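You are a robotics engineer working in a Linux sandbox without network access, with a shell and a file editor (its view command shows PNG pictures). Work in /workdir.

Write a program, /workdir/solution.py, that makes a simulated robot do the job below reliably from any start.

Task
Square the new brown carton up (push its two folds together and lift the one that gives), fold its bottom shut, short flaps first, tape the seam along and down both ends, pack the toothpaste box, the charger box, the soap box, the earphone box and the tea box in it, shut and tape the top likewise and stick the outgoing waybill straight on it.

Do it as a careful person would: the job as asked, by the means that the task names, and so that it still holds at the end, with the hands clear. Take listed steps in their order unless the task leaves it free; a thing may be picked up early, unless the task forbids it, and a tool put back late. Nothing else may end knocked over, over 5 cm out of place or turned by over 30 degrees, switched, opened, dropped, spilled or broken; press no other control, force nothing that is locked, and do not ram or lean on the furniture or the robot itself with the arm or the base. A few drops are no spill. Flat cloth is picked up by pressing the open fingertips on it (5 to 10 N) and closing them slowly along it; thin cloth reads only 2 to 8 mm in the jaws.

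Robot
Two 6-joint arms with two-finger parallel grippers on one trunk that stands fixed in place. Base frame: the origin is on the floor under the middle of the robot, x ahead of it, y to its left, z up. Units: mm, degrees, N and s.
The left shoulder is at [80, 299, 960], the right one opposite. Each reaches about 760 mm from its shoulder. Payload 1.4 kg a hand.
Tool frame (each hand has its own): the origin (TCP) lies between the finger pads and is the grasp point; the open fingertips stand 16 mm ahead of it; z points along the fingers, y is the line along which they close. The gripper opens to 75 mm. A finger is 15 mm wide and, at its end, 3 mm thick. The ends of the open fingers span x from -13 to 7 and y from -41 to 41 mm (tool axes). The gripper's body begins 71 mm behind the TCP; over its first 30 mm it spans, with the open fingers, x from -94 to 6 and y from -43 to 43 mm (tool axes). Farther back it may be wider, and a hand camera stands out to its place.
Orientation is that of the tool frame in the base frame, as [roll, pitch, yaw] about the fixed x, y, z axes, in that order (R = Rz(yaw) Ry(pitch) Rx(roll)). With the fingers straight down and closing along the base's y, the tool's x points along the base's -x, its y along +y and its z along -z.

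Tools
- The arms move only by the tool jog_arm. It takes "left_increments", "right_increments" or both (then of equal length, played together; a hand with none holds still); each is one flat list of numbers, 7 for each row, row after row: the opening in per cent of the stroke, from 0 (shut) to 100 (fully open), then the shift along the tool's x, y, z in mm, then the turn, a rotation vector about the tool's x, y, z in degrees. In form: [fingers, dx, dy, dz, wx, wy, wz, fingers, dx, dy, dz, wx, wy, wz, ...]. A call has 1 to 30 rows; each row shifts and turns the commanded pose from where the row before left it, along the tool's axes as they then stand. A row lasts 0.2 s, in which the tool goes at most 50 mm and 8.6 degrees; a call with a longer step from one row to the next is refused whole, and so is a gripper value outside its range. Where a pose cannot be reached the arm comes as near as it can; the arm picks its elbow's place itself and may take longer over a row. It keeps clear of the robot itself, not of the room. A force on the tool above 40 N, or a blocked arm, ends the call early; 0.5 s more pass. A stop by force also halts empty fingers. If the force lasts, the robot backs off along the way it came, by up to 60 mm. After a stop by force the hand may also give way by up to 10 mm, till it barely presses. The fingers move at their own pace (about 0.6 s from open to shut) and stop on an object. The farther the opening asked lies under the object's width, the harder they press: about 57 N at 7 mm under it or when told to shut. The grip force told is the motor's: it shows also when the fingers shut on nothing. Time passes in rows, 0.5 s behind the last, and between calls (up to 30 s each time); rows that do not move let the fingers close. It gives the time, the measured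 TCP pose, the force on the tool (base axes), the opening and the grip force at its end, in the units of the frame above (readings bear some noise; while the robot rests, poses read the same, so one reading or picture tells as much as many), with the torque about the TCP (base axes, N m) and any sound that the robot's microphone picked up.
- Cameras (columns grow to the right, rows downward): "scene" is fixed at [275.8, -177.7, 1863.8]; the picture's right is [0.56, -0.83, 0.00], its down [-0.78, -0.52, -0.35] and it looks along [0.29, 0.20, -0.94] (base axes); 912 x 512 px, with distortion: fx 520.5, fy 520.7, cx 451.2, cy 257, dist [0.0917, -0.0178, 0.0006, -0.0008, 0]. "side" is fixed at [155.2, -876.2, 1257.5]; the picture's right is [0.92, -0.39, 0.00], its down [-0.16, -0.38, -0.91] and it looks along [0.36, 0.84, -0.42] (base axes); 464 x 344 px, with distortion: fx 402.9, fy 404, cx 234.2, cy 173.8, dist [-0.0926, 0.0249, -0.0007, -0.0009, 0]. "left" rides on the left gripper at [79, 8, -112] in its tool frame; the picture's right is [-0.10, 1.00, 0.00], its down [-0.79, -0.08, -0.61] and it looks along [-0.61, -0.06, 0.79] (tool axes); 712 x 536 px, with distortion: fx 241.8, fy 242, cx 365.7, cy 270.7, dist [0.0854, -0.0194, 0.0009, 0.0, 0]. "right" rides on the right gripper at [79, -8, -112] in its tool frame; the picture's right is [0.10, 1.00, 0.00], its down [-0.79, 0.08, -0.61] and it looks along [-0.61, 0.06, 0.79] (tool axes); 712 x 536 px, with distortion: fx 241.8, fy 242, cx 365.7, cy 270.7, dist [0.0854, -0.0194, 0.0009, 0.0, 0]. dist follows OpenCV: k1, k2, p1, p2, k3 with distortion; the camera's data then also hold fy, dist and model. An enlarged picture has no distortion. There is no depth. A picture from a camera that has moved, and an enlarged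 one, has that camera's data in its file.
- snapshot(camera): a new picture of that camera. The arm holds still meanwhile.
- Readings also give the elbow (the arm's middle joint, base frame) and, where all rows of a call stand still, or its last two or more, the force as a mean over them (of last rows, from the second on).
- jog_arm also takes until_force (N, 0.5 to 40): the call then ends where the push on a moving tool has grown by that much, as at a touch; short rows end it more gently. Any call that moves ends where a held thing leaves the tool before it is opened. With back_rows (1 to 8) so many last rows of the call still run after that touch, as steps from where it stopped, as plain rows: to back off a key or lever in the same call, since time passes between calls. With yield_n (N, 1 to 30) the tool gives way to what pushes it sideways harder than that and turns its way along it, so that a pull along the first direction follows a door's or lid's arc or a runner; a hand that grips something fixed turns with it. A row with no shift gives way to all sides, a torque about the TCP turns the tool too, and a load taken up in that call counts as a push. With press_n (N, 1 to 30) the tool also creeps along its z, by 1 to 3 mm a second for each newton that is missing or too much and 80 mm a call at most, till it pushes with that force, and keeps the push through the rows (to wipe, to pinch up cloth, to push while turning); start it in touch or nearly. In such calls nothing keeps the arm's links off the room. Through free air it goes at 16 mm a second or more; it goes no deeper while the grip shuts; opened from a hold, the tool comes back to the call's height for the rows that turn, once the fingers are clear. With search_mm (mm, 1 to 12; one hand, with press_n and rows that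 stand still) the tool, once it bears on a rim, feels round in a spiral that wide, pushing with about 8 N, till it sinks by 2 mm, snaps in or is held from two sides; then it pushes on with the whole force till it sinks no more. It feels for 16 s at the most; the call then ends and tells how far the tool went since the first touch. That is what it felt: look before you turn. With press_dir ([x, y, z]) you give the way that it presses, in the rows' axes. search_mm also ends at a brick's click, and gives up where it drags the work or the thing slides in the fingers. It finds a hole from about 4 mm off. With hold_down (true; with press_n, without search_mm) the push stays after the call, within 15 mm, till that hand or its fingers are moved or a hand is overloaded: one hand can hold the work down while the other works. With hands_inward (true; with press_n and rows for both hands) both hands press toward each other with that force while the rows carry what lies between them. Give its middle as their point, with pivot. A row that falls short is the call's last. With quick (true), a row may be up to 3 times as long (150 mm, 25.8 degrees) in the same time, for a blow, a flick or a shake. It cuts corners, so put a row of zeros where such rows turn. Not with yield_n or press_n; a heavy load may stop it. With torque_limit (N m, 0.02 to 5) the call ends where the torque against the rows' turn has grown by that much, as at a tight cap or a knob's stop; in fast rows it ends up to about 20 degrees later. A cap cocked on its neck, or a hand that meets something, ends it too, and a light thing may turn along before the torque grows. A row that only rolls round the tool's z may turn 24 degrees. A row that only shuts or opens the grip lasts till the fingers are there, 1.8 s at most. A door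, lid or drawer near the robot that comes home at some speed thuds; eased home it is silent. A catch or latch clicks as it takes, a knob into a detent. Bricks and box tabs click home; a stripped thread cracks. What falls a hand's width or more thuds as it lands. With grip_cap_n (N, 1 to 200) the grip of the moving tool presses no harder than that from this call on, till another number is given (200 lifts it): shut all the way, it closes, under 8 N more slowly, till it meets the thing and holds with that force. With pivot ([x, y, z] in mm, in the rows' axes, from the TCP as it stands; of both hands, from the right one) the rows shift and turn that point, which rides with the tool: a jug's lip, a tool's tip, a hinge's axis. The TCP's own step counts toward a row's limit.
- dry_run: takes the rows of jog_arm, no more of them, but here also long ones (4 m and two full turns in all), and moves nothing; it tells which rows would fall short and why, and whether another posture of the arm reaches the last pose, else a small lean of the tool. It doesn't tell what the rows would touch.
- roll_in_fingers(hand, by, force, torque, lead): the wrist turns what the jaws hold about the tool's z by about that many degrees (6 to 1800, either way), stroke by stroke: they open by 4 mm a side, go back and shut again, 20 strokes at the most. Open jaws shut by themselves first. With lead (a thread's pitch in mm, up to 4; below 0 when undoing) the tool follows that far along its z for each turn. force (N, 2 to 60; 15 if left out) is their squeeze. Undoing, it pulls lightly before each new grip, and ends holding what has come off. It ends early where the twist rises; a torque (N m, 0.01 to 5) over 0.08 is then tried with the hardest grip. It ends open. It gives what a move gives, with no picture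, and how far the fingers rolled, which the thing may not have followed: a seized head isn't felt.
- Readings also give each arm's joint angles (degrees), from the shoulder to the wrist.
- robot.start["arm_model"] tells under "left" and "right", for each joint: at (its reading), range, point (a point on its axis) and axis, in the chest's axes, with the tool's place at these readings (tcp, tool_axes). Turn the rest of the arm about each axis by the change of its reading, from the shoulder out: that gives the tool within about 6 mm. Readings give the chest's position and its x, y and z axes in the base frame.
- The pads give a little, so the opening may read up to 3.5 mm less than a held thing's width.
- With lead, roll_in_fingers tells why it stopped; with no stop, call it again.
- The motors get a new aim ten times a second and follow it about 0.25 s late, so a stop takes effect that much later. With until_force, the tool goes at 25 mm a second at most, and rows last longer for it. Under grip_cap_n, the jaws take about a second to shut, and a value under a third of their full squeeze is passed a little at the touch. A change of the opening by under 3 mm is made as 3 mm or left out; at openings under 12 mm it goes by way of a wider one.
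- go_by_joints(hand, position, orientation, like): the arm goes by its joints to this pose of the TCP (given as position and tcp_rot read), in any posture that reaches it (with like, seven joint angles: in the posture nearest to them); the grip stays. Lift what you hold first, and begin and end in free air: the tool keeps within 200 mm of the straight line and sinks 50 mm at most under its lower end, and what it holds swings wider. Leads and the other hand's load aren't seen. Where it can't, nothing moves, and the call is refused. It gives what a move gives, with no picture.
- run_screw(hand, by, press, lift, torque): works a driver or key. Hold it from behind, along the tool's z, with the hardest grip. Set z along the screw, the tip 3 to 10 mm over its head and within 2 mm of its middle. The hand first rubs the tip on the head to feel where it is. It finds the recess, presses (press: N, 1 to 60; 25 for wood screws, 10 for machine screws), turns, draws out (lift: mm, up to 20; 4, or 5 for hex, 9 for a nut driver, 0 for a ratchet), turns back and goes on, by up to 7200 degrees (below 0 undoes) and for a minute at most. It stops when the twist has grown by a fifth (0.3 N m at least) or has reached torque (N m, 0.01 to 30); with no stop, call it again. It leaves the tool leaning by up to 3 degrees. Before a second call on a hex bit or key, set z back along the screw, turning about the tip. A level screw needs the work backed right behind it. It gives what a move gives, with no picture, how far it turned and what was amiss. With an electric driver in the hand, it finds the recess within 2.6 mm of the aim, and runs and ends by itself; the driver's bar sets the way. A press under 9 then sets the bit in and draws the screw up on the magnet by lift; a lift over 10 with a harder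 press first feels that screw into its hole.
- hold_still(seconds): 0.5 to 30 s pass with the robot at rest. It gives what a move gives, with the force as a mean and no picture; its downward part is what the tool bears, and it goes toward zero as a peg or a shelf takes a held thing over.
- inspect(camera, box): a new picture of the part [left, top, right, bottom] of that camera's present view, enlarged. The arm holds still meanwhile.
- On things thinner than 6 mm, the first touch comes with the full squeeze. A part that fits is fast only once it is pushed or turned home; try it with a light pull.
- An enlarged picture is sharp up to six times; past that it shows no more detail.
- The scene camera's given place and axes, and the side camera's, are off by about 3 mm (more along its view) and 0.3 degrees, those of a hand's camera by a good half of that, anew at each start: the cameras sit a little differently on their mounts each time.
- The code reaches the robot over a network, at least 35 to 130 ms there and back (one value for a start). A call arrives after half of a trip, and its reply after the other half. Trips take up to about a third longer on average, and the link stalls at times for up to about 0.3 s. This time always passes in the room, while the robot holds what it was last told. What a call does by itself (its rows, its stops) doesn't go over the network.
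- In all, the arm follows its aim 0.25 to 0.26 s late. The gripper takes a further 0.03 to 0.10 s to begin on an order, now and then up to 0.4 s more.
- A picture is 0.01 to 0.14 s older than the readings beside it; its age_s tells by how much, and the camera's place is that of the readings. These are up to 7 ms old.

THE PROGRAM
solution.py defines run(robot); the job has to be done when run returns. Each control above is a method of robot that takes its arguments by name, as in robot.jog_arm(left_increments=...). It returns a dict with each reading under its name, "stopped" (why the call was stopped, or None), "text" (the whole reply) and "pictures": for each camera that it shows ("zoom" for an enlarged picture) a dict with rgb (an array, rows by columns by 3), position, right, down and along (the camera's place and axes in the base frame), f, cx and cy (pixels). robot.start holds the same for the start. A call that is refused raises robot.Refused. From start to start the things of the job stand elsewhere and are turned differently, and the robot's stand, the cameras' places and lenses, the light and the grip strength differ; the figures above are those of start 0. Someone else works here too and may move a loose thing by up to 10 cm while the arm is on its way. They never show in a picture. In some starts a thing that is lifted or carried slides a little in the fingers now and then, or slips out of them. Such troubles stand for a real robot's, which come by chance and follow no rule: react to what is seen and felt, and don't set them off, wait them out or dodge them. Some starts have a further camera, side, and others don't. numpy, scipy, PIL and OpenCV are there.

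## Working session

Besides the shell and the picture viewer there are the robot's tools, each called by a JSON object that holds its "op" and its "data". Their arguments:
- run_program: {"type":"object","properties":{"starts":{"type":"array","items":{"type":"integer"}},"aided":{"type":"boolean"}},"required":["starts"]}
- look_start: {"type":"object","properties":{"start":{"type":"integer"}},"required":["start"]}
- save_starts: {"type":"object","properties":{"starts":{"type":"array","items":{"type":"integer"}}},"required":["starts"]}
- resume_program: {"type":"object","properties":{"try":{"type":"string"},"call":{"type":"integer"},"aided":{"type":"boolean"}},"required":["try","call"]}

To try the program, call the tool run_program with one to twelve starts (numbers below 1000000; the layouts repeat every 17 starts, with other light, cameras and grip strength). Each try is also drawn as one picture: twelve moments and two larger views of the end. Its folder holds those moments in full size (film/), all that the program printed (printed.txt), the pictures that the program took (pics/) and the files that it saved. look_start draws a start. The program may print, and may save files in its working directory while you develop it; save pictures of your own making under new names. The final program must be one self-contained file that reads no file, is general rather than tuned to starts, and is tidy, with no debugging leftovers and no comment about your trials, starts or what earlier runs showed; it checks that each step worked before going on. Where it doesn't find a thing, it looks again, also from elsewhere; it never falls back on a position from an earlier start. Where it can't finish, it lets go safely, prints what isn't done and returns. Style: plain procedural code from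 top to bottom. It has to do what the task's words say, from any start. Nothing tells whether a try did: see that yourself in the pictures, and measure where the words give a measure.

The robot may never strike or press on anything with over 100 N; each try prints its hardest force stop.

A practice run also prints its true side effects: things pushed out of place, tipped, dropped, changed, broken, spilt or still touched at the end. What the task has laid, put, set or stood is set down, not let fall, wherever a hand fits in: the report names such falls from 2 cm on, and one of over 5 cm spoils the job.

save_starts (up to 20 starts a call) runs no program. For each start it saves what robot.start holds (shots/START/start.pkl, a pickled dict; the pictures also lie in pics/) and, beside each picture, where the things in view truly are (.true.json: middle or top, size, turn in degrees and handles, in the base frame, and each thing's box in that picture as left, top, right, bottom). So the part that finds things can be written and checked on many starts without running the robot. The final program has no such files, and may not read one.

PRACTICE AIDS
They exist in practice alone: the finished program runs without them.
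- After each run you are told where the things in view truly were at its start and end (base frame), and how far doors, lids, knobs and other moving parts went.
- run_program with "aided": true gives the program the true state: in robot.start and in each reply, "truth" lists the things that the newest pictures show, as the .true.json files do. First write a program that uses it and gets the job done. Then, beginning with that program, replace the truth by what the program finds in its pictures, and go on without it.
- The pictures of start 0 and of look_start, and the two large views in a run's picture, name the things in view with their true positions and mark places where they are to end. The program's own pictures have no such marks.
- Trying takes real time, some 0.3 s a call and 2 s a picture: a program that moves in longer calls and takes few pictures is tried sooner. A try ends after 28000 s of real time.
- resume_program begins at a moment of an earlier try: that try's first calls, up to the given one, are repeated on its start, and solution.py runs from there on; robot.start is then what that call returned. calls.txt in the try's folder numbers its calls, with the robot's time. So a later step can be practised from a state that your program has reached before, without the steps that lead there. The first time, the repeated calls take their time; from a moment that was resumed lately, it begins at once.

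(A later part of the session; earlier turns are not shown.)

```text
truly, at the end (base frame, mm): new brown carton middle [523.0, -14.0, 802.0], turned -126.0 degrees; toothpaste box middle [487.0, 0.0, 774.0], turned -126.0 degrees; new brown carton inside top [462.0, 32.0, 758.0], turned -126.0 degrees; charger box middle [452.0, 67.0, 773.0], turned 55.0 degrees; soap box middle [408.0, 1.0, 772.0], turned 52.0 degrees; earphone box middle [405.0, 4.0, 801.0], turned -126.0 degrees; tea box middle [477.0, 1.0, 811.0], turned -126.0 degrees; outgoing waybill middle [487.0, 7.0, 855.0], turned -36.0 degrees; label feeder middle [416.0, -387.0, 787.0], turned -87.0 degrees; door lever middle [189.0, 622.0, 1021.0], turned to -0.0 degrees (shut 0.0, open 40.0); new brown carton back wall middle [398.0, 76.0, 802.0], turned to 91.1 degrees (shut 90.0, open 0.0); new brown carton back top flap middle [429.0, 53.0, 853.0], turned to 89.7 degrees (shut 90.0, open 0.0); new brown carton right wall middle [394.0, -59.0, 802.0], turned to 88.9 degrees (shut 90.0, open 0.0); new brown carton right top flap middle [417.0, -28.0, 849.0], turned to 90.0 degrees (shut 90.0, open 0.0); new brown carton left top flap middle [505.0, 90.0, 849.0], turned to 90.0 degrees (shut 90.0, open 0.0); new brown carton back bottom flap middle [429.0, 53.0, 752.0], turned to 90.0 degrees (shut 90.0, open 0.0)
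truly, parts that move: new brown carton left bottom flap turns from 90 (shut) to 0 (open) degrees: 0 at the start, 0 to 150.8 on the way, 89.7 at the end; new brown carton back bottom flap turns from 90 (shut) to 0 (open) degrees: 0 at the start, -10.9 to 90.3 on the way, 90 at the end; new brown carton right bottom flap turns from 90 (shut) to 0 (open) degrees: -0 at the start, -0.1 to 143.5 on the way, 89.7 at the end; new brown carton front bottom flap turns from 90 (shut) to 0 (open) degrees: 0 at the start, 0 to 90.4 on the way, 90 at the end; new brown carton left wall turns from 90 (shut) to 0 (open) degrees: 2 at the start, 2 to 106.2 on the way, 88.9 at the end; new brown carton back wall turns from 90 (shut) to 0 (open) degrees: 178 at the start, 45 to 178 on the way, 91.1 at the end; new brown carton right wall turns from 90 (shut) to 0 (open) degrees: 2 at the start, 2 to 135 on the way, 88.9 at the end; new brown carton left top flap turns from 90 (shut) to 0 (open) degrees: 0 at the start, -1.4 to 138.7 on the way, 90 at the end
Done.

start 241: the program ran to its end; ended at 2056 s after 1396 calls; force stops 0; side effects: none; picture: runs/158_start241/film.png
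truly, at the start (base frame, mm): new brown carton middle [364.0, 23.0, 752.0], turned -71.0 degrees; toothpaste box middle [408.0, 337.0, 767.0], turned 174.0 degrees; new brown carton inside top [322.0, 9.0, 828.0], turned -71.0 degrees; charger box middle [341.0, 250.0, 767.0], turned -30.0 degrees; soap box middle [429.0, 431.0, 765.0], turned 87.0 degrees; earphone box middle [642.0, 289.0, 764.0], turned 58.0 degrees; tea box middle [592.0, 41.0, 770.0], turned 61.0 degrees; outgoing waybill middle [311.0, -490.0, 825.0], turned -94.0 degrees; label feeder middle [347.0, -492.0, 787.0], turned -94.0 degrees; new brown carton left wall middle [353.0, 56.0, 758.0], turned to 2.0 degrees (shut 90.0, open 0.0); new brown carton left top flap middle [433.0, 84.0, 758.0], turned to 0.0 degrees (shut 90.0, open 0.0); blue tape gun middle [448.0, -284.0, 779.0], turned 11.0 degrees; new brown carton left bottom flap middle [273.0, 29.0, 758.0], turned to 0.0 degrees (shut 90.0, open 0.0); new brown carton front top flap middle [448.0, 52.0, 752.0], turned to 0.0 degrees (shut 90.0, open 0.0); new brown carton right bottom flap middle [344.0, -179.0, 754.0], turned to -0.0 degrees (shut 90.0, open 0.0); new brown carton front bottom flap middle [280.0, -5.0, 752.0], turned to 0.0 degrees (shut 90.0, open 0.0)
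truly, at the end (base frame, mm): new brown carton middle [451.0, 5.0, 802.0], turned -39.0 degrees; toothpaste box middle [440.0, -38.0, 774.0], turned 140.0 degrees; new brown carton inside top [402.0, -54.0, 758.0], turned -39.0 degrees; charger box middle [362.0, -59.0, 773.0], turned 144.0 degrees; soap box middle [429.0, -114.0, 772.0], turned -40.0 degrees; earphone box middle [423.0, -112.0, 801.0], turned 140.0 degrees; tea box middle [542.0, 80.0, 775.0], turned 44.0 degrees; outgoing waybill middle [311.0, -490.0, 825.0], turned -94.0 degrees; door lever middle [89.0, 522.0, 1021.0], turned to -0.0 degrees (shut 0.0, open 40.0); new brown carton back top flap middle [352.0, -112.0, 891.0], turned to 1.0 degrees (shut 90.0, open 0.0); new brown carton back wall middle [351.0, -112.0, 802.0], turned to 88.9 degrees (shut 90.0, open 0.0); new brown carton left top flap middle [313.0, 17.0, 887.0], turned to -1.4 degrees (shut 90.0, open 0.0); label feeder middle [347.0, -492.0, 787.0], turned -94.0 degrees; new brown carton right top flap middle [488.0, -124.0, 887.0], turned to -0.0 degrees (shut 90.0, open 0.0); new brown carton left wall middle [314.0, 17.0, 802.0], turned to 91.1 degrees (shut 90.0, open 0.0); new brown carton back bottom flap middle [375.0, -83.0, 752.0], turned to 90.0 degrees (shut 90.0, open 0.0)
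truly, parts that move: new brown carton left wall turns from 90 (shut) to 0 (open) degrees: 2 at the start, 2 to 107.2 on the way, 91.1 at the end; new brown carton left top flap turns from 90 (shut) to 0 (open) degrees: 0 at the start, -1.4 to 5.8 on the way, -1.4 at the end; new brown carton left bottom flap turns from 90 (shut) to 0 (open) degrees: 0 at the start, -0.6 to 150 on the way, 89.8 at the end; new brown carton front top flap turns from 90 (shut) to 0 (open) degrees: 0 at the start, -10.3 to 1.4 on the way, -0.4 at the end; new brown carton right bottom flap turns from 90 (shut) to 0 (open) degrees: -0 at the start, -0.3 to 144 on the way, 89.8 at the end; new brown carton front bottom flap turns from 90 (shut) to 0 (open) degrees: 0 at the start, 0 to 90.3 on the way, 90.1 at the end; door lever turns from 0 (shut) to 40 (open) degrees: -0 at the start, -0 to -0 on the way, -0 at the end; new brown carton back bottom flap turns from 90 (shut) to 0 (open) degrees: 0 at the start, -11.4 to 90.3 on the way, 90 at the end
Stopped: the tea box is not to be seen. Not done: pack the tea box; fold the left top flap; fold the right top flap; fold the long top flaps; tape the top; put the tape gun back; lay the waybill on; rub the waybill down; have the waybill straight

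start 242: the program ran to its end; ended at 1699 s after 1064 calls; force stops 0; side effects: none; picture: runs/158_start242/film.png
truly, at the start (base frame, mm): new brown carton middle [405.0, 90.0, 752.0], turned -77.0 degrees; toothpaste box middle [390.0, 443.0, 767.0], turned 91.0 degrees; new brown carton inside top [362.0, 80.0, 828.0], turned -77.0 degrees; charger box middle [570.0, 260.0, 767.0], turned -102.0 degrees; soap box middle [353.0, 283.0, 765.0], turned 115.0 degrees; earphone box middle [509.0, 402.0, 764.0], turned 91.0 degrees; tea box middle [612.0, 418.0, 770.0], turned -145.0 degrees; outgoing waybill middle [386.0, -434.0, 825.0], turned -78.0 degrees; new brown carton back bottom flap middle [353.0, -76.0, 761.0], turned to 0.0 degrees (shut 90.0, open 0.0); new brown carton front bottom flap middle [319.0, 69.0, 752.0], turned to 0.0 degrees (shut 90.0, open 0.0); new brown carton left bottom flap middle [314.0, 104.0, 758.0], turned to 0.0 degrees (shut 90.0, open 0.0); new brown carton right bottom flap middle [365.0, -110.0, 754.0], turned to -0.0 degrees (shut 90.0, open 0.0); new brown carton back wall middle [440.0, -56.0, 761.0], turned to 178.0 degrees (shut 90.0, open 0.0); new brown carton left wall middle [397.0, 124.0, 758.0], turned to 2.0 degrees (shut 90.0, open 0.0); new brown carton back top flap middle [526.0, -35.0, 761.0], turned to 0.0 degrees (shut 90.0, open 0.0); new brown carton front top flap middle [491.0, 111.0, 752.0], turned to 0.0 degrees (shut 90.0, open 0.0)
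truly, at the end (base frame, mm): new brown carton middle [482.0, -12.0, 802.0], turned -131.0 degrees; toothpaste box middle [439.0, -1.0, 774.0], turned -131.0 degrees; new brown carton inside top [423.0, 38.0, 758.0], turned -131.0 degrees; charger box middle [412.0, 71.0, 773.0], turned 52.0 degrees; soap box middle [359.0, 4.0, 772.0], turned 52.0 degrees; earphone box middle [360.0, 10.0, 801.0], turned -130.0 degrees; tea box middle [433.0, 1.0, 811.0], turned -130.0 degrees; outgoing waybill middle [449.0, 11.0, 855.0], turned -40.0 degrees; door lever middle [89.0, 572.0, 1021.0], turned to -0.0 degrees (shut 0.0, open 40.0); label feeder middle [421.0, -426.0, 787.0], turned -78.0 degrees; new brown carton back wall middle [362.0, 84.0, 802.0], turned to 91.9 degrees (shut 90.0, open 0.0); new brown carton back top flap middle [391.0, 59.0, 853.0], turned to 89.7 degrees (shut 90.0, open 0.0); new brown carton right wall middle [349.0, -49.0, 802.0], turned to 88.1 degrees (shut 90.0, open 0.0); new brown carton right top flap middle [373.0, -20.0, 849.0], turned to 90.0 degrees (shut 90.0, open 0.0); blue tape gun middle [462.0, -240.0, 779.0], turned 13.0 degrees; new brown carton left top flap middle [470.0, 91.0, 849.0], turned to 90.9 degrees (shut 90.0, open 0.0)
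truly, parts that move: new brown carton back bottom flap turns from 90 (shut) to 0 (open) degrees: 0 at the start, -9.7 to 90.4 on the way, 90 at the end; new brown carton front bottom flap turns from 90 (shut) to 0 (open) degrees: 0 at the start, 0 to 90.4 on the way, 90 at the end; new brown carton left bottom flap turns from 90 (shut) to 0 (open) degrees: 0 at the start, 0 to 149.8 on the way, 89.7 at the end; new brown carton right bottom flap turns from 90 (shut) to 0 (open) degrees: -0 at the start, -0 to 149.9 on the way, 89.7 at the end; new brown carton back wall turns from 90 (shut) to 0 (open) degrees: 178 at the start, 45 to 178 on the way, 91.9 at the end; new brown carton left wall turns from 90 (shut) to 0 (open) degrees: 2 at the start, 2 to 109.7 on the way, 88.1 at the end; new brown carton back top flap turns from 90 (shut) to 0 (open) degrees: 0 at the start, -1.4 to 90.3 on the way, 89.7 at the end; new brown carton front top flap turns from 90 (shut) to 0 (open) degrees: 0 at the start, -8.9 to 90.3 on the way, 90.3 at the end
Done.

start 243: the program ran to its end; ended at 1926 s after 1218 calls; force stops 0; side effects: none; picture: runs/158_start243/film.png
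truly, at the start (base frame, mm): new brown carton middle [350.0, 60.0, 752.0], turned -90.0 degrees; toothpaste box middle [250.0, 403.0, 767.0], turned -106.0 degrees; new brown carton inside top [305.0, 60.0, 828.0], turned -90.0 degrees; charger box middle [538.0, 76.0, 767.0], turned -22.0 degrees; soap box middle [374.0, 387.0, 765.0], turned 83.0 degrees; earphone box middle [506.0, 279.0, 764.0], turned 173.0 degrees; tea box middle [236.0, 237.0, 770.0], turned -86.0 degrees; outgoing waybill middle [340.0, -455.0, 825.0], turned -90.0 degrees; new brown carton back bottom flap middle [261.0, -90.0, 761.0], turned to 0.0 degrees (shut 90.0, open 0.0); new brown carton back wall middle [350.0, -90.0, 761.0], turned to 178.0 degrees (shut 90.0, open 0.0); new brown carton right bottom flap middle [265.0, -125.0, 754.0], turned to -0.0 degrees (shut 90.0, open 0.0); new brown carton front bottom flap middle [261.0, 60.0, 752.0], turned to 0.0 degrees (shut 90.0, open 0.0); new brown carton right wall middle [350.0, -125.0, 754.0], turned to 2.0 degrees (shut 90.0, open 0.0); new brown carton left bottom flap middle [265.0, 95.0, 758.0], turned to 0.0 degrees (shut 90.0, open 0.0); new brown carton left wall middle [350.0, 95.0, 758.0], turned to 2.0 degrees (shut 90.0, open 0.0); new brown carton back top flap middle [439.0, -90.0, 761.0], turned to 0.0 degrees (shut 90.0, open 0.0)
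truly, at the end (base frame, mm): new brown carton middle [481.0, -20.0, 802.0], turned -130.0 degrees; toothpaste box middle [434.0, -5.0, 774.0], turned 50.0 degrees; new brown carton inside top [422.0, 29.0, 758.0], turned -130.0 degrees; charger box middle [403.0, 59.0, 773.0], turned -126.0 degrees; soap box middle [351.0, -2.0, 772.0], turned -128.0 degrees; earphone box middle [355.0, 6.0, 801.0], turned 51.0 degrees; tea box middle [428.0, -6.0, 811.0], turned -130.0 degrees; outgoing waybill middle [445.0, 3.0, 855.0], turned -40.0 degrees; door lever middle [39.0, 522.0, 1021.0], turned to -0.0 degrees (shut 0.0, open 40.0); blue tape gun middle [385.0, -308.0, 779.0], turned 10.0 degrees; label feeder middle [376.0, -455.0, 787.0], turned -90.0 degrees; new brown carton back wall middle [359.0, 74.0, 802.0], turned to 92.4 degrees (shut 90.0, open 0.0); new brown carton back top flap middle [388.0, 49.0, 853.0], turned to 89.6 degrees (shut 90.0, open 0.0); new brown carton right wall middle [349.0, -59.0, 802.0], turned to 87.6 degrees (shut 90.0, open 0.0); new brown carton right top flap middle [372.0, -29.0, 849.0], turned to 90.0 degrees (shut 90.0, open 0.0); new brown carton left top flap middle [468.0, 83.0, 849.0], turned to 90.0 degrees (shut 90.0, open 0.0)
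truly, parts that move: new brown carton back bottom flap turns from 90 (shut) to 0 (open) degrees: 0 at the start, -10.2 to 90.4 on the way, 90 at the end; new brown carton back wall turns from 90 (shut) to 0 (open) degrees: 178 at the start, 45 to 178 on the way, 92.4 at the end; new brown carton right bottom flap turns from 90 (shut) to 0 (open) degrees: -0 at the start, -0 to 144.3 on the way, 89.7 at the end; new brown carton front bottom flap turns from 90 (shut) to 0 (open) degrees: 0 at the start, 0 to 90.4 on the way, 90 at the end; new brown carton right wall turns from 90 (shut) to 0 (open) degrees: 2 at the start, 2 to 135 on the way, 87.6 at the end; new brown carton left bottom flap turns from 90 (shut) to 0 (open) degrees: 0 at the start, 0 to 149 on the way, 89.7 at the end; new brown carton left wall turns from 90 (shut) to 0 (open) degrees: 2 at the start, 2 to 109 on the way, 87.6 at the end; new brown carton back top flap turns from 90 (shut) to 0 (open) degrees: 0 at the start, -5.7 to 90.3 on the way, 89.6 at the end
Done.

start 244: the program ran to its end; ended at 1706 s after 1113 calls; force stops 0; side effects: none; picture: runs/158_start244/film.png
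truly, at the start (base frame, mm): new brown carton middle [407.0, 63.0, 752.0], turned -73.0 degrees; toothpaste box middle [563.0, 280.0, 767.0], turned -107.0 degrees; new brown carton inside top [364.0, 50.0, 828.0], turned -73.0 degrees; charger box middle [656.0, 434.0, 767.0], turned 131.0 degrees; soap box middle [689.0, 286.0, 765.0], turned 119.0 degrees; earphone box middle [406.0, 430.0, 764.0], turned 159.0 degrees; tea box middle [399.0, 265.0, 770.0], turned -89.0 degrees; outgoing waybill middle [353.0, -494.0, 825.0], turned -83.0 degrees; new brown carton front bottom flap middle [322.0, 37.0, 752.0], turned to 0.0 degrees (shut 90.0, open 0.0); new brown carton back bottom flap middle [365.0, -106.0, 761.0], turned to 0.0 degrees (shut 90.0, open 0.0); new brown carton left bottom flap middle [315.0, 72.0, 758.0], turned to 0.0 degrees (shut 90.0, open 0.0); new brown carton right bottom flap middle [379.0, -139.0, 754.0], turned to -0.0 degrees (shut 90.0, open 0.0); new brown carton left wall middle [397.0, 96.0, 758.0], turned to 2.0 degrees (shut 90.0, open 0.0); new brown carton back wall middle [450.0, -81.0, 761.0], turned to 178.0 degrees (shut 90.0, open 0.0); new brown carton left top flap middle [478.0, 121.0, 758.0], turned to 0.0 degrees (shut 90.0, open 0.0); new brown carton right wall middle [460.0, -114.0, 754.0], turned to 2.0 degrees (shut 90.0, open 0.0)
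truly, at the end (base frame, mm): new brown carton middle [484.0, -9.0, 802.0], turned -129.0 degrees; toothpaste box middle [439.0, -2.0, 774.0], turned 51.0 degrees; new brown carton inside top [425.0, 40.0, 758.0], turned -129.0 degrees; charger box middle [416.0, 70.0, 773.0], turned -127.0 degrees; soap box middle [361.0, 4.0, 772.0], turned 55.0 degrees; earphone box middle [368.0, 18.0, 801.0], turned -129.0 degrees; tea box middle [440.0, 4.0, 811.0], turned 48.0 degrees; outgoing waybill middle [450.0, 13.0, 855.0], turned -39.0 degrees; door lever middle [139.0, 522.0, 1021.0], turned to -0.0 degrees (shut 0.0, open 40.0); new brown carton back wall middle [363.0, 85.0, 802.0], turned to 91.7 degrees (shut 90.0, open 0.0); new brown carton back top flap middle [392.0, 61.0, 853.0], turned to 89.6 degrees (shut 90.0, open 0.0); label feeder middle [388.0, -490.0, 787.0], turned -83.0 degrees; new brown carton right wall middle [352.0, -48.0, 802.0], turned to 88.3 degrees (shut 90.0, open 0.0); new brown carton right top flap middle [376.0, -18.0, 849.0], turned to 90.0 degrees (shut 90.0, open 0.0); new brown carton left top flap middle [471.0, 94.0, 849.0], turned to 90.1 degrees (shut 90.0, open 0.0); blue tape gun middle [479.0, -325.0, 779.0], turned -4.0 degrees
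truly, parts that move: new brown carton front bottom flap turns from 90 (shut) to 0 (open) degrees: 0 at the start, 0 to 90.3 on the way, 90 at the end; new brown carton back bottom flap turns from 90 (shut) to 0 (open) degrees: 0 at the start, -10.6 to 90.3 on the way, 90 at the end; new brown carton left bottom flap turns from 90 (shut) to 0 (open) degrees: 0 at the start, -0.7 to 149.3 on the way, 89.7 at the end; new brown carton right bottom flap turns from 90 (shut) to 0 (open) degrees: -0 at the start, -0.3 to 145.4 on the way, 89.7 at the end; new brown carton left wall turns from 90 (shut) to 0 (open) degrees: 2 at the start, 2 to 108.8 on the way, 88.3 at the end; new brown carton back wall turns from 90 (shut) to 0 (open) degrees: 178 at the start, 45 to 178 on the way, 91.7 at the end; new brown carton left top flap turns from 90 (shut) to 0 (open) degrees: 0 at the start, -0.9 to 150.6 on the way, 90.1 at the end; new brown carton right wall turns from 90 (shut) to 0 (open) degrees: 2 at the start, 2 to 135 on the way, 88.3 at the end
Done.

start 245: the program ran to its end; ended at 1624 s after 1097 calls; force stops 0; side effects: none; picture: runs/158_start245/film.png
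truly, at the start (base frame, mm): new brown carton middle [351.0, 118.0, 752.0], turned -98.0 degrees; toothpaste box middle [256.0, 386.0, 767.0], turned 73.0 degrees; new brown carton inside top [307.0, 124.0, 828.0], turned -98.0 degrees; charger box middle [368.0, 295.0, 767.0], turned 155.0 degrees; soap box middle [396.0, 424.0, 765.0], turned -115.0 degrees; earphone box middle [592.0, 277.0, 764.0], turned -49.0 degrees; tea box middle [546.0, 425.0, 770.0], turned 71.0 degrees; outgoing waybill middle [471.0, -422.0, 825.0], turned -103.0 degrees; new brown carton back bottom flap middle [242.0, -18.0, 761.0], turned to 0.0 degrees (shut 90.0, open 0.0); new brown carton back wall middle [330.0, -30.0, 761.0], turned to 178.0 degrees (shut 90.0, open 0.0); new brown carton right bottom flap middle [241.0, -53.0, 754.0], turned to -0.0 degrees (shut 90.0, open 0.0); new brown carton right wall middle [325.0, -65.0, 754.0], turned to 2.0 degrees (shut 90.0, open 0.0); new brown carton front bottom flap middle [263.0, 130.0, 752.0], turned to 0.0 degrees (shut 90.0, open 0.0); new brown carton left bottom flap middle [272.0, 165.0, 758.0], turned to 0.0 degrees (shut 90.0, open 0.0); new brown carton back top flap middle [418.0, -43.0, 761.0], turned to 0.0 degrees (shut 90.0, open 0.0); new brown carton left wall middle [356.0, 153.0, 758.0], turned to 2.0 degrees (shut 90.0, open 0.0)
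truly, at the end (base frame, mm): new brown carton middle [477.0, -10.0, 802.0], turned -132.0 degrees; toothpaste box middle [433.0, 1.0, 774.0], turned -131.0 degrees; new brown carton inside top [420.0, 41.0, 758.0], turned -132.0 degrees; charger box middle [407.0, 72.0, 773.0], turned 51.0 degrees; soap box middle [356.0, 10.0, 772.0], turned 49.0 degrees; earphone box middle [357.0, 15.0, 801.0], turned -131.0 degrees; tea box middle [432.0, 4.0, 811.0], turned -133.0 degrees; outgoing waybill middle [446.0, 13.0, 855.0], turned -42.0 degrees; blue tape gun middle [375.0, -248.0, 779.0], turned 8.0 degrees; door lever middle [39.0, 572.0, 1021.0], turned to -0.0 degrees (shut 0.0, open 40.0); new brown carton back wall middle [360.0, 89.0, 802.0], turned to 92.0 degrees (shut 90.0, open 0.0); new brown carton back top flap middle [388.0, 64.0, 853.0], turned to 89.7 degrees (shut 90.0, open 0.0); new brown carton right wall middle [344.0, -44.0, 802.0], turned to 88.0 degrees (shut 90.0, open 0.0); new brown carton right top flap middle [368.0, -14.0, 849.0], turned to 90.0 degrees (shut 90.0, open 0.0); new brown carton left top flap middle [469.0, 93.0, 849.0], turned to 90.0 degrees (shut 90.0, open 0.0); new brown carton back bottom flap middle [388.0, 64.0, 752.0], turned to 90.0 degrees (shut 90.0, open 0.0)
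truly, parts that move: new brown carton back bottom flap turns from 90 (shut) to 0 (open) degrees: 0 at the start, -10.3 to 90.3 on the way, 90 at the end; new brown carton back wall turns from 90 (shut) to 0 (open) degrees: 178 at the start, 45 to 178 on the way, 92 at the end; new brown carton right bottom flap turns from 90 (shut) to 0 (open) degrees: -0 at the start, -0.1 to 144.2 on the way, 89.7 at the end; new brown carton right wall turns from 90 (shut) to 0 (open) degrees: 2 at the start, 2 to 135 on the way, 88 at the end; new brown carton front bottom flap turns from 90 (shut) to 0 (open) degrees: 0 at the start, -0.3 to 90.3 on the way, 90 at the end; new brown carton left bottom flap turns from 90 (shut) to 0 (open) degrees: 0 at the start, 0 to 145.7 on the way, 89.7 at the end; new brown carton back top flap turns from 90 (shut) to 0 (open) degrees: 0 at the start, -9.3 to 90.3 on the way, 89.7 at the end; new brown carton left wall turns from 90 (shut) to 0 (open) degrees: 2 at the start, 2 to 110.4 on the way, 88 at the end
Done.

start 246: the program ran to its end; ended at 1887 s after 1193 calls; force stops 0; side effects: none; picture: runs/158_start246/film.png
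truly, at the start (base frame, mm): new brown carton middle [366.0, 127.0, 752.0], turned -100.0 degrees; toothpaste box middle [290.0, 407.0, 767.0], turned 110.0 degrees; new brown carton inside top [322.0, 135.0, 829.0], turned -100.0 degrees; charger box middle [393.0, 397.0, 767.0], turned -82.0 degrees; soap box middle [471.0, 513.0, 765.0], turned 105.0 degrees; earphone box middle [586.0, 466.0, 764.0], turned 48.0 degrees; tea box middle [513.0, 292.0, 770.0], turned 4.0 degrees; outgoing waybill middle [274.0, -367.0, 825.0], turned -85.0 degrees; new brown carton back bottom flap middle [252.0, -5.0, 761.0], turned to 0.0 degrees (shut 90.0, open 0.0); new brown carton back wall middle [339.0, -20.0, 761.0], turned to 178.0 degrees (shut 90.0, open 0.0); new brown carton right bottom flap middle [249.0, -40.0, 754.0], turned to -0.0 degrees (shut 90.0, open 0.0); new brown carton right wall middle [333.0, -55.0, 754.0], turned to 2.0 degrees (shut 90.0, open 0.0); new brown carton front bottom flap middle [278.0, 143.0, 752.0], turned to -0.0 degrees (shut 90.0, open 0.0); new brown carton back top flap middle [426.0, -36.0, 761.0], turned to 0.0 degrees (shut 90.0, open 0.0); new brown carton left bottom flap middle [288.0, 177.0, 758.0], turned to 0.0 degrees (shut 90.0, open 0.0); new brown carton left wall middle [372.0, 162.0, 758.0], turned to 2.0 degrees (shut 90.0, open 0.0)
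truly, at the end (base frame, mm): new brown carton middle [485.0, -7.0, 802.0], turned -126.0 degrees; toothpaste box middle [438.0, -2.0, 774.0], turned -125.0 degrees; new brown carton inside top [423.0, 38.0, 758.0], turned -126.0 degrees; charger box middle [405.0, 67.0, 773.0], turned 58.0 degrees; soap box middle [357.0, -2.0, 772.0], turned -126.0 degrees; earphone box middle [365.0, 11.0, 802.0], turned -124.0 degrees; tea box middle [437.0, 2.0, 811.0], turned -126.0 degrees; outgoing waybill middle [453.0, 15.0, 855.0], turned -36.0 degrees; label feeder middle [310.0, -363.0, 787.0], turned -85.0 degrees; new brown carton back wall middle [358.0, 79.0, 802.0], turned to 92.0 degrees (shut 90.0, open 0.0); new brown carton back top flap middle [389.0, 56.0, 853.0], turned to 89.7 degrees (shut 90.0, open 0.0); new brown carton right wall middle [356.0, -55.0, 802.0], turned to 88.0 degrees (shut 90.0, open 0.0); blue tape gun middle [440.0, -217.0, 779.0], turned -1.0 degrees; door lever middle [39.0, 622.0, 1021.0], turned to -0.0 degrees (shut 0.0, open 40.0); new brown carton right top flap middle [377.0, -23.0, 849.0], turned to 90.0 degrees (shut 90.0, open 0.0); new brown carton left top flap middle [466.0, 95.0, 848.0], turned to 91.3 degrees (shut 90.0, open 0.0)
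truly, parts that move: new brown carton back bottom flap turns from 90 (shut) to 0 (open) degrees: 0 at the start, -11.1 to 90.4 on the way, 90 at the end; new brown carton back wall turns from 90 (shut) to 0 (open) degrees: 178 at the start, 45 to 178 on the way, 92 at the end; new brown carton right bottom flap turns from 90 (shut) to 0 (open) degrees: -0 at the start, -0 to 146.9 on the way, 89.7 at the end; new brown carton right wall turns from 90 (shut) to 0 (open) degrees: 2 at the start, 2 to 135 on the way, 88 at the end; new brown carton front bottom flap turns from 90 (shut) to 0 (open) degrees: -0 at the start, -0 to 90.4 on the way, 90 at the end; new brown carton back top flap turns from 90 (shut) to 0 (open) degrees: 0 at the start, -7 to 90.4 on the way, 89.7 at the end; new brown carton left bottom flap turns from 90 (shut) to 0 (open) degrees: 0 at the start, 0 to 150.2 on the way, 89.7 at the end; new brown carton left wall turns from 90 (shut) to 0 (open) degrees: 2 at the start, 2 to 105.6 on the way, 88 at the end
Done.
```

```bash
cd /workdir && grep -n -i "left the tool\|thud\|stopped" runs/158_start241/calls.txt | cut -c1-260 | head -20; tail -5 runs/158_start241/calls.txt | cut -c1-200; cat pk.py; ls runs/158_start241/pics | wc -l
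```

```text
1392 2047.5 s jog_arm
1393 2048.9 s jog_arm
1394 2050.2 s jog_arm
1395 2052.0 s jog_arm
1396 2055.8 s jog_arm
import sys,os,glob
def pics(run):
    L=[l.split() for l in open(f'/workdir/runs/{run}/calls.txt')]
    C=[float(l[1]) for l in L if l[-1] in('snapshot','inspect')]
    P=sorted((f for f in os.listdir(f'/workdir/runs/{run}/pics') if f.endswith('png') and not f.startswith('000')),key=lambda f:int(f.split('_')[0]))
    return C,P
if __name__=='__main__':
    C,P=pics(sys.argv[1]);print(len(C),len(P))
    print(*[f'{t}:{p[:-4]}' for t,p in zip(C,P) if float(sys.argv[2])<=t<=float(sys.argv[3])])
604
```

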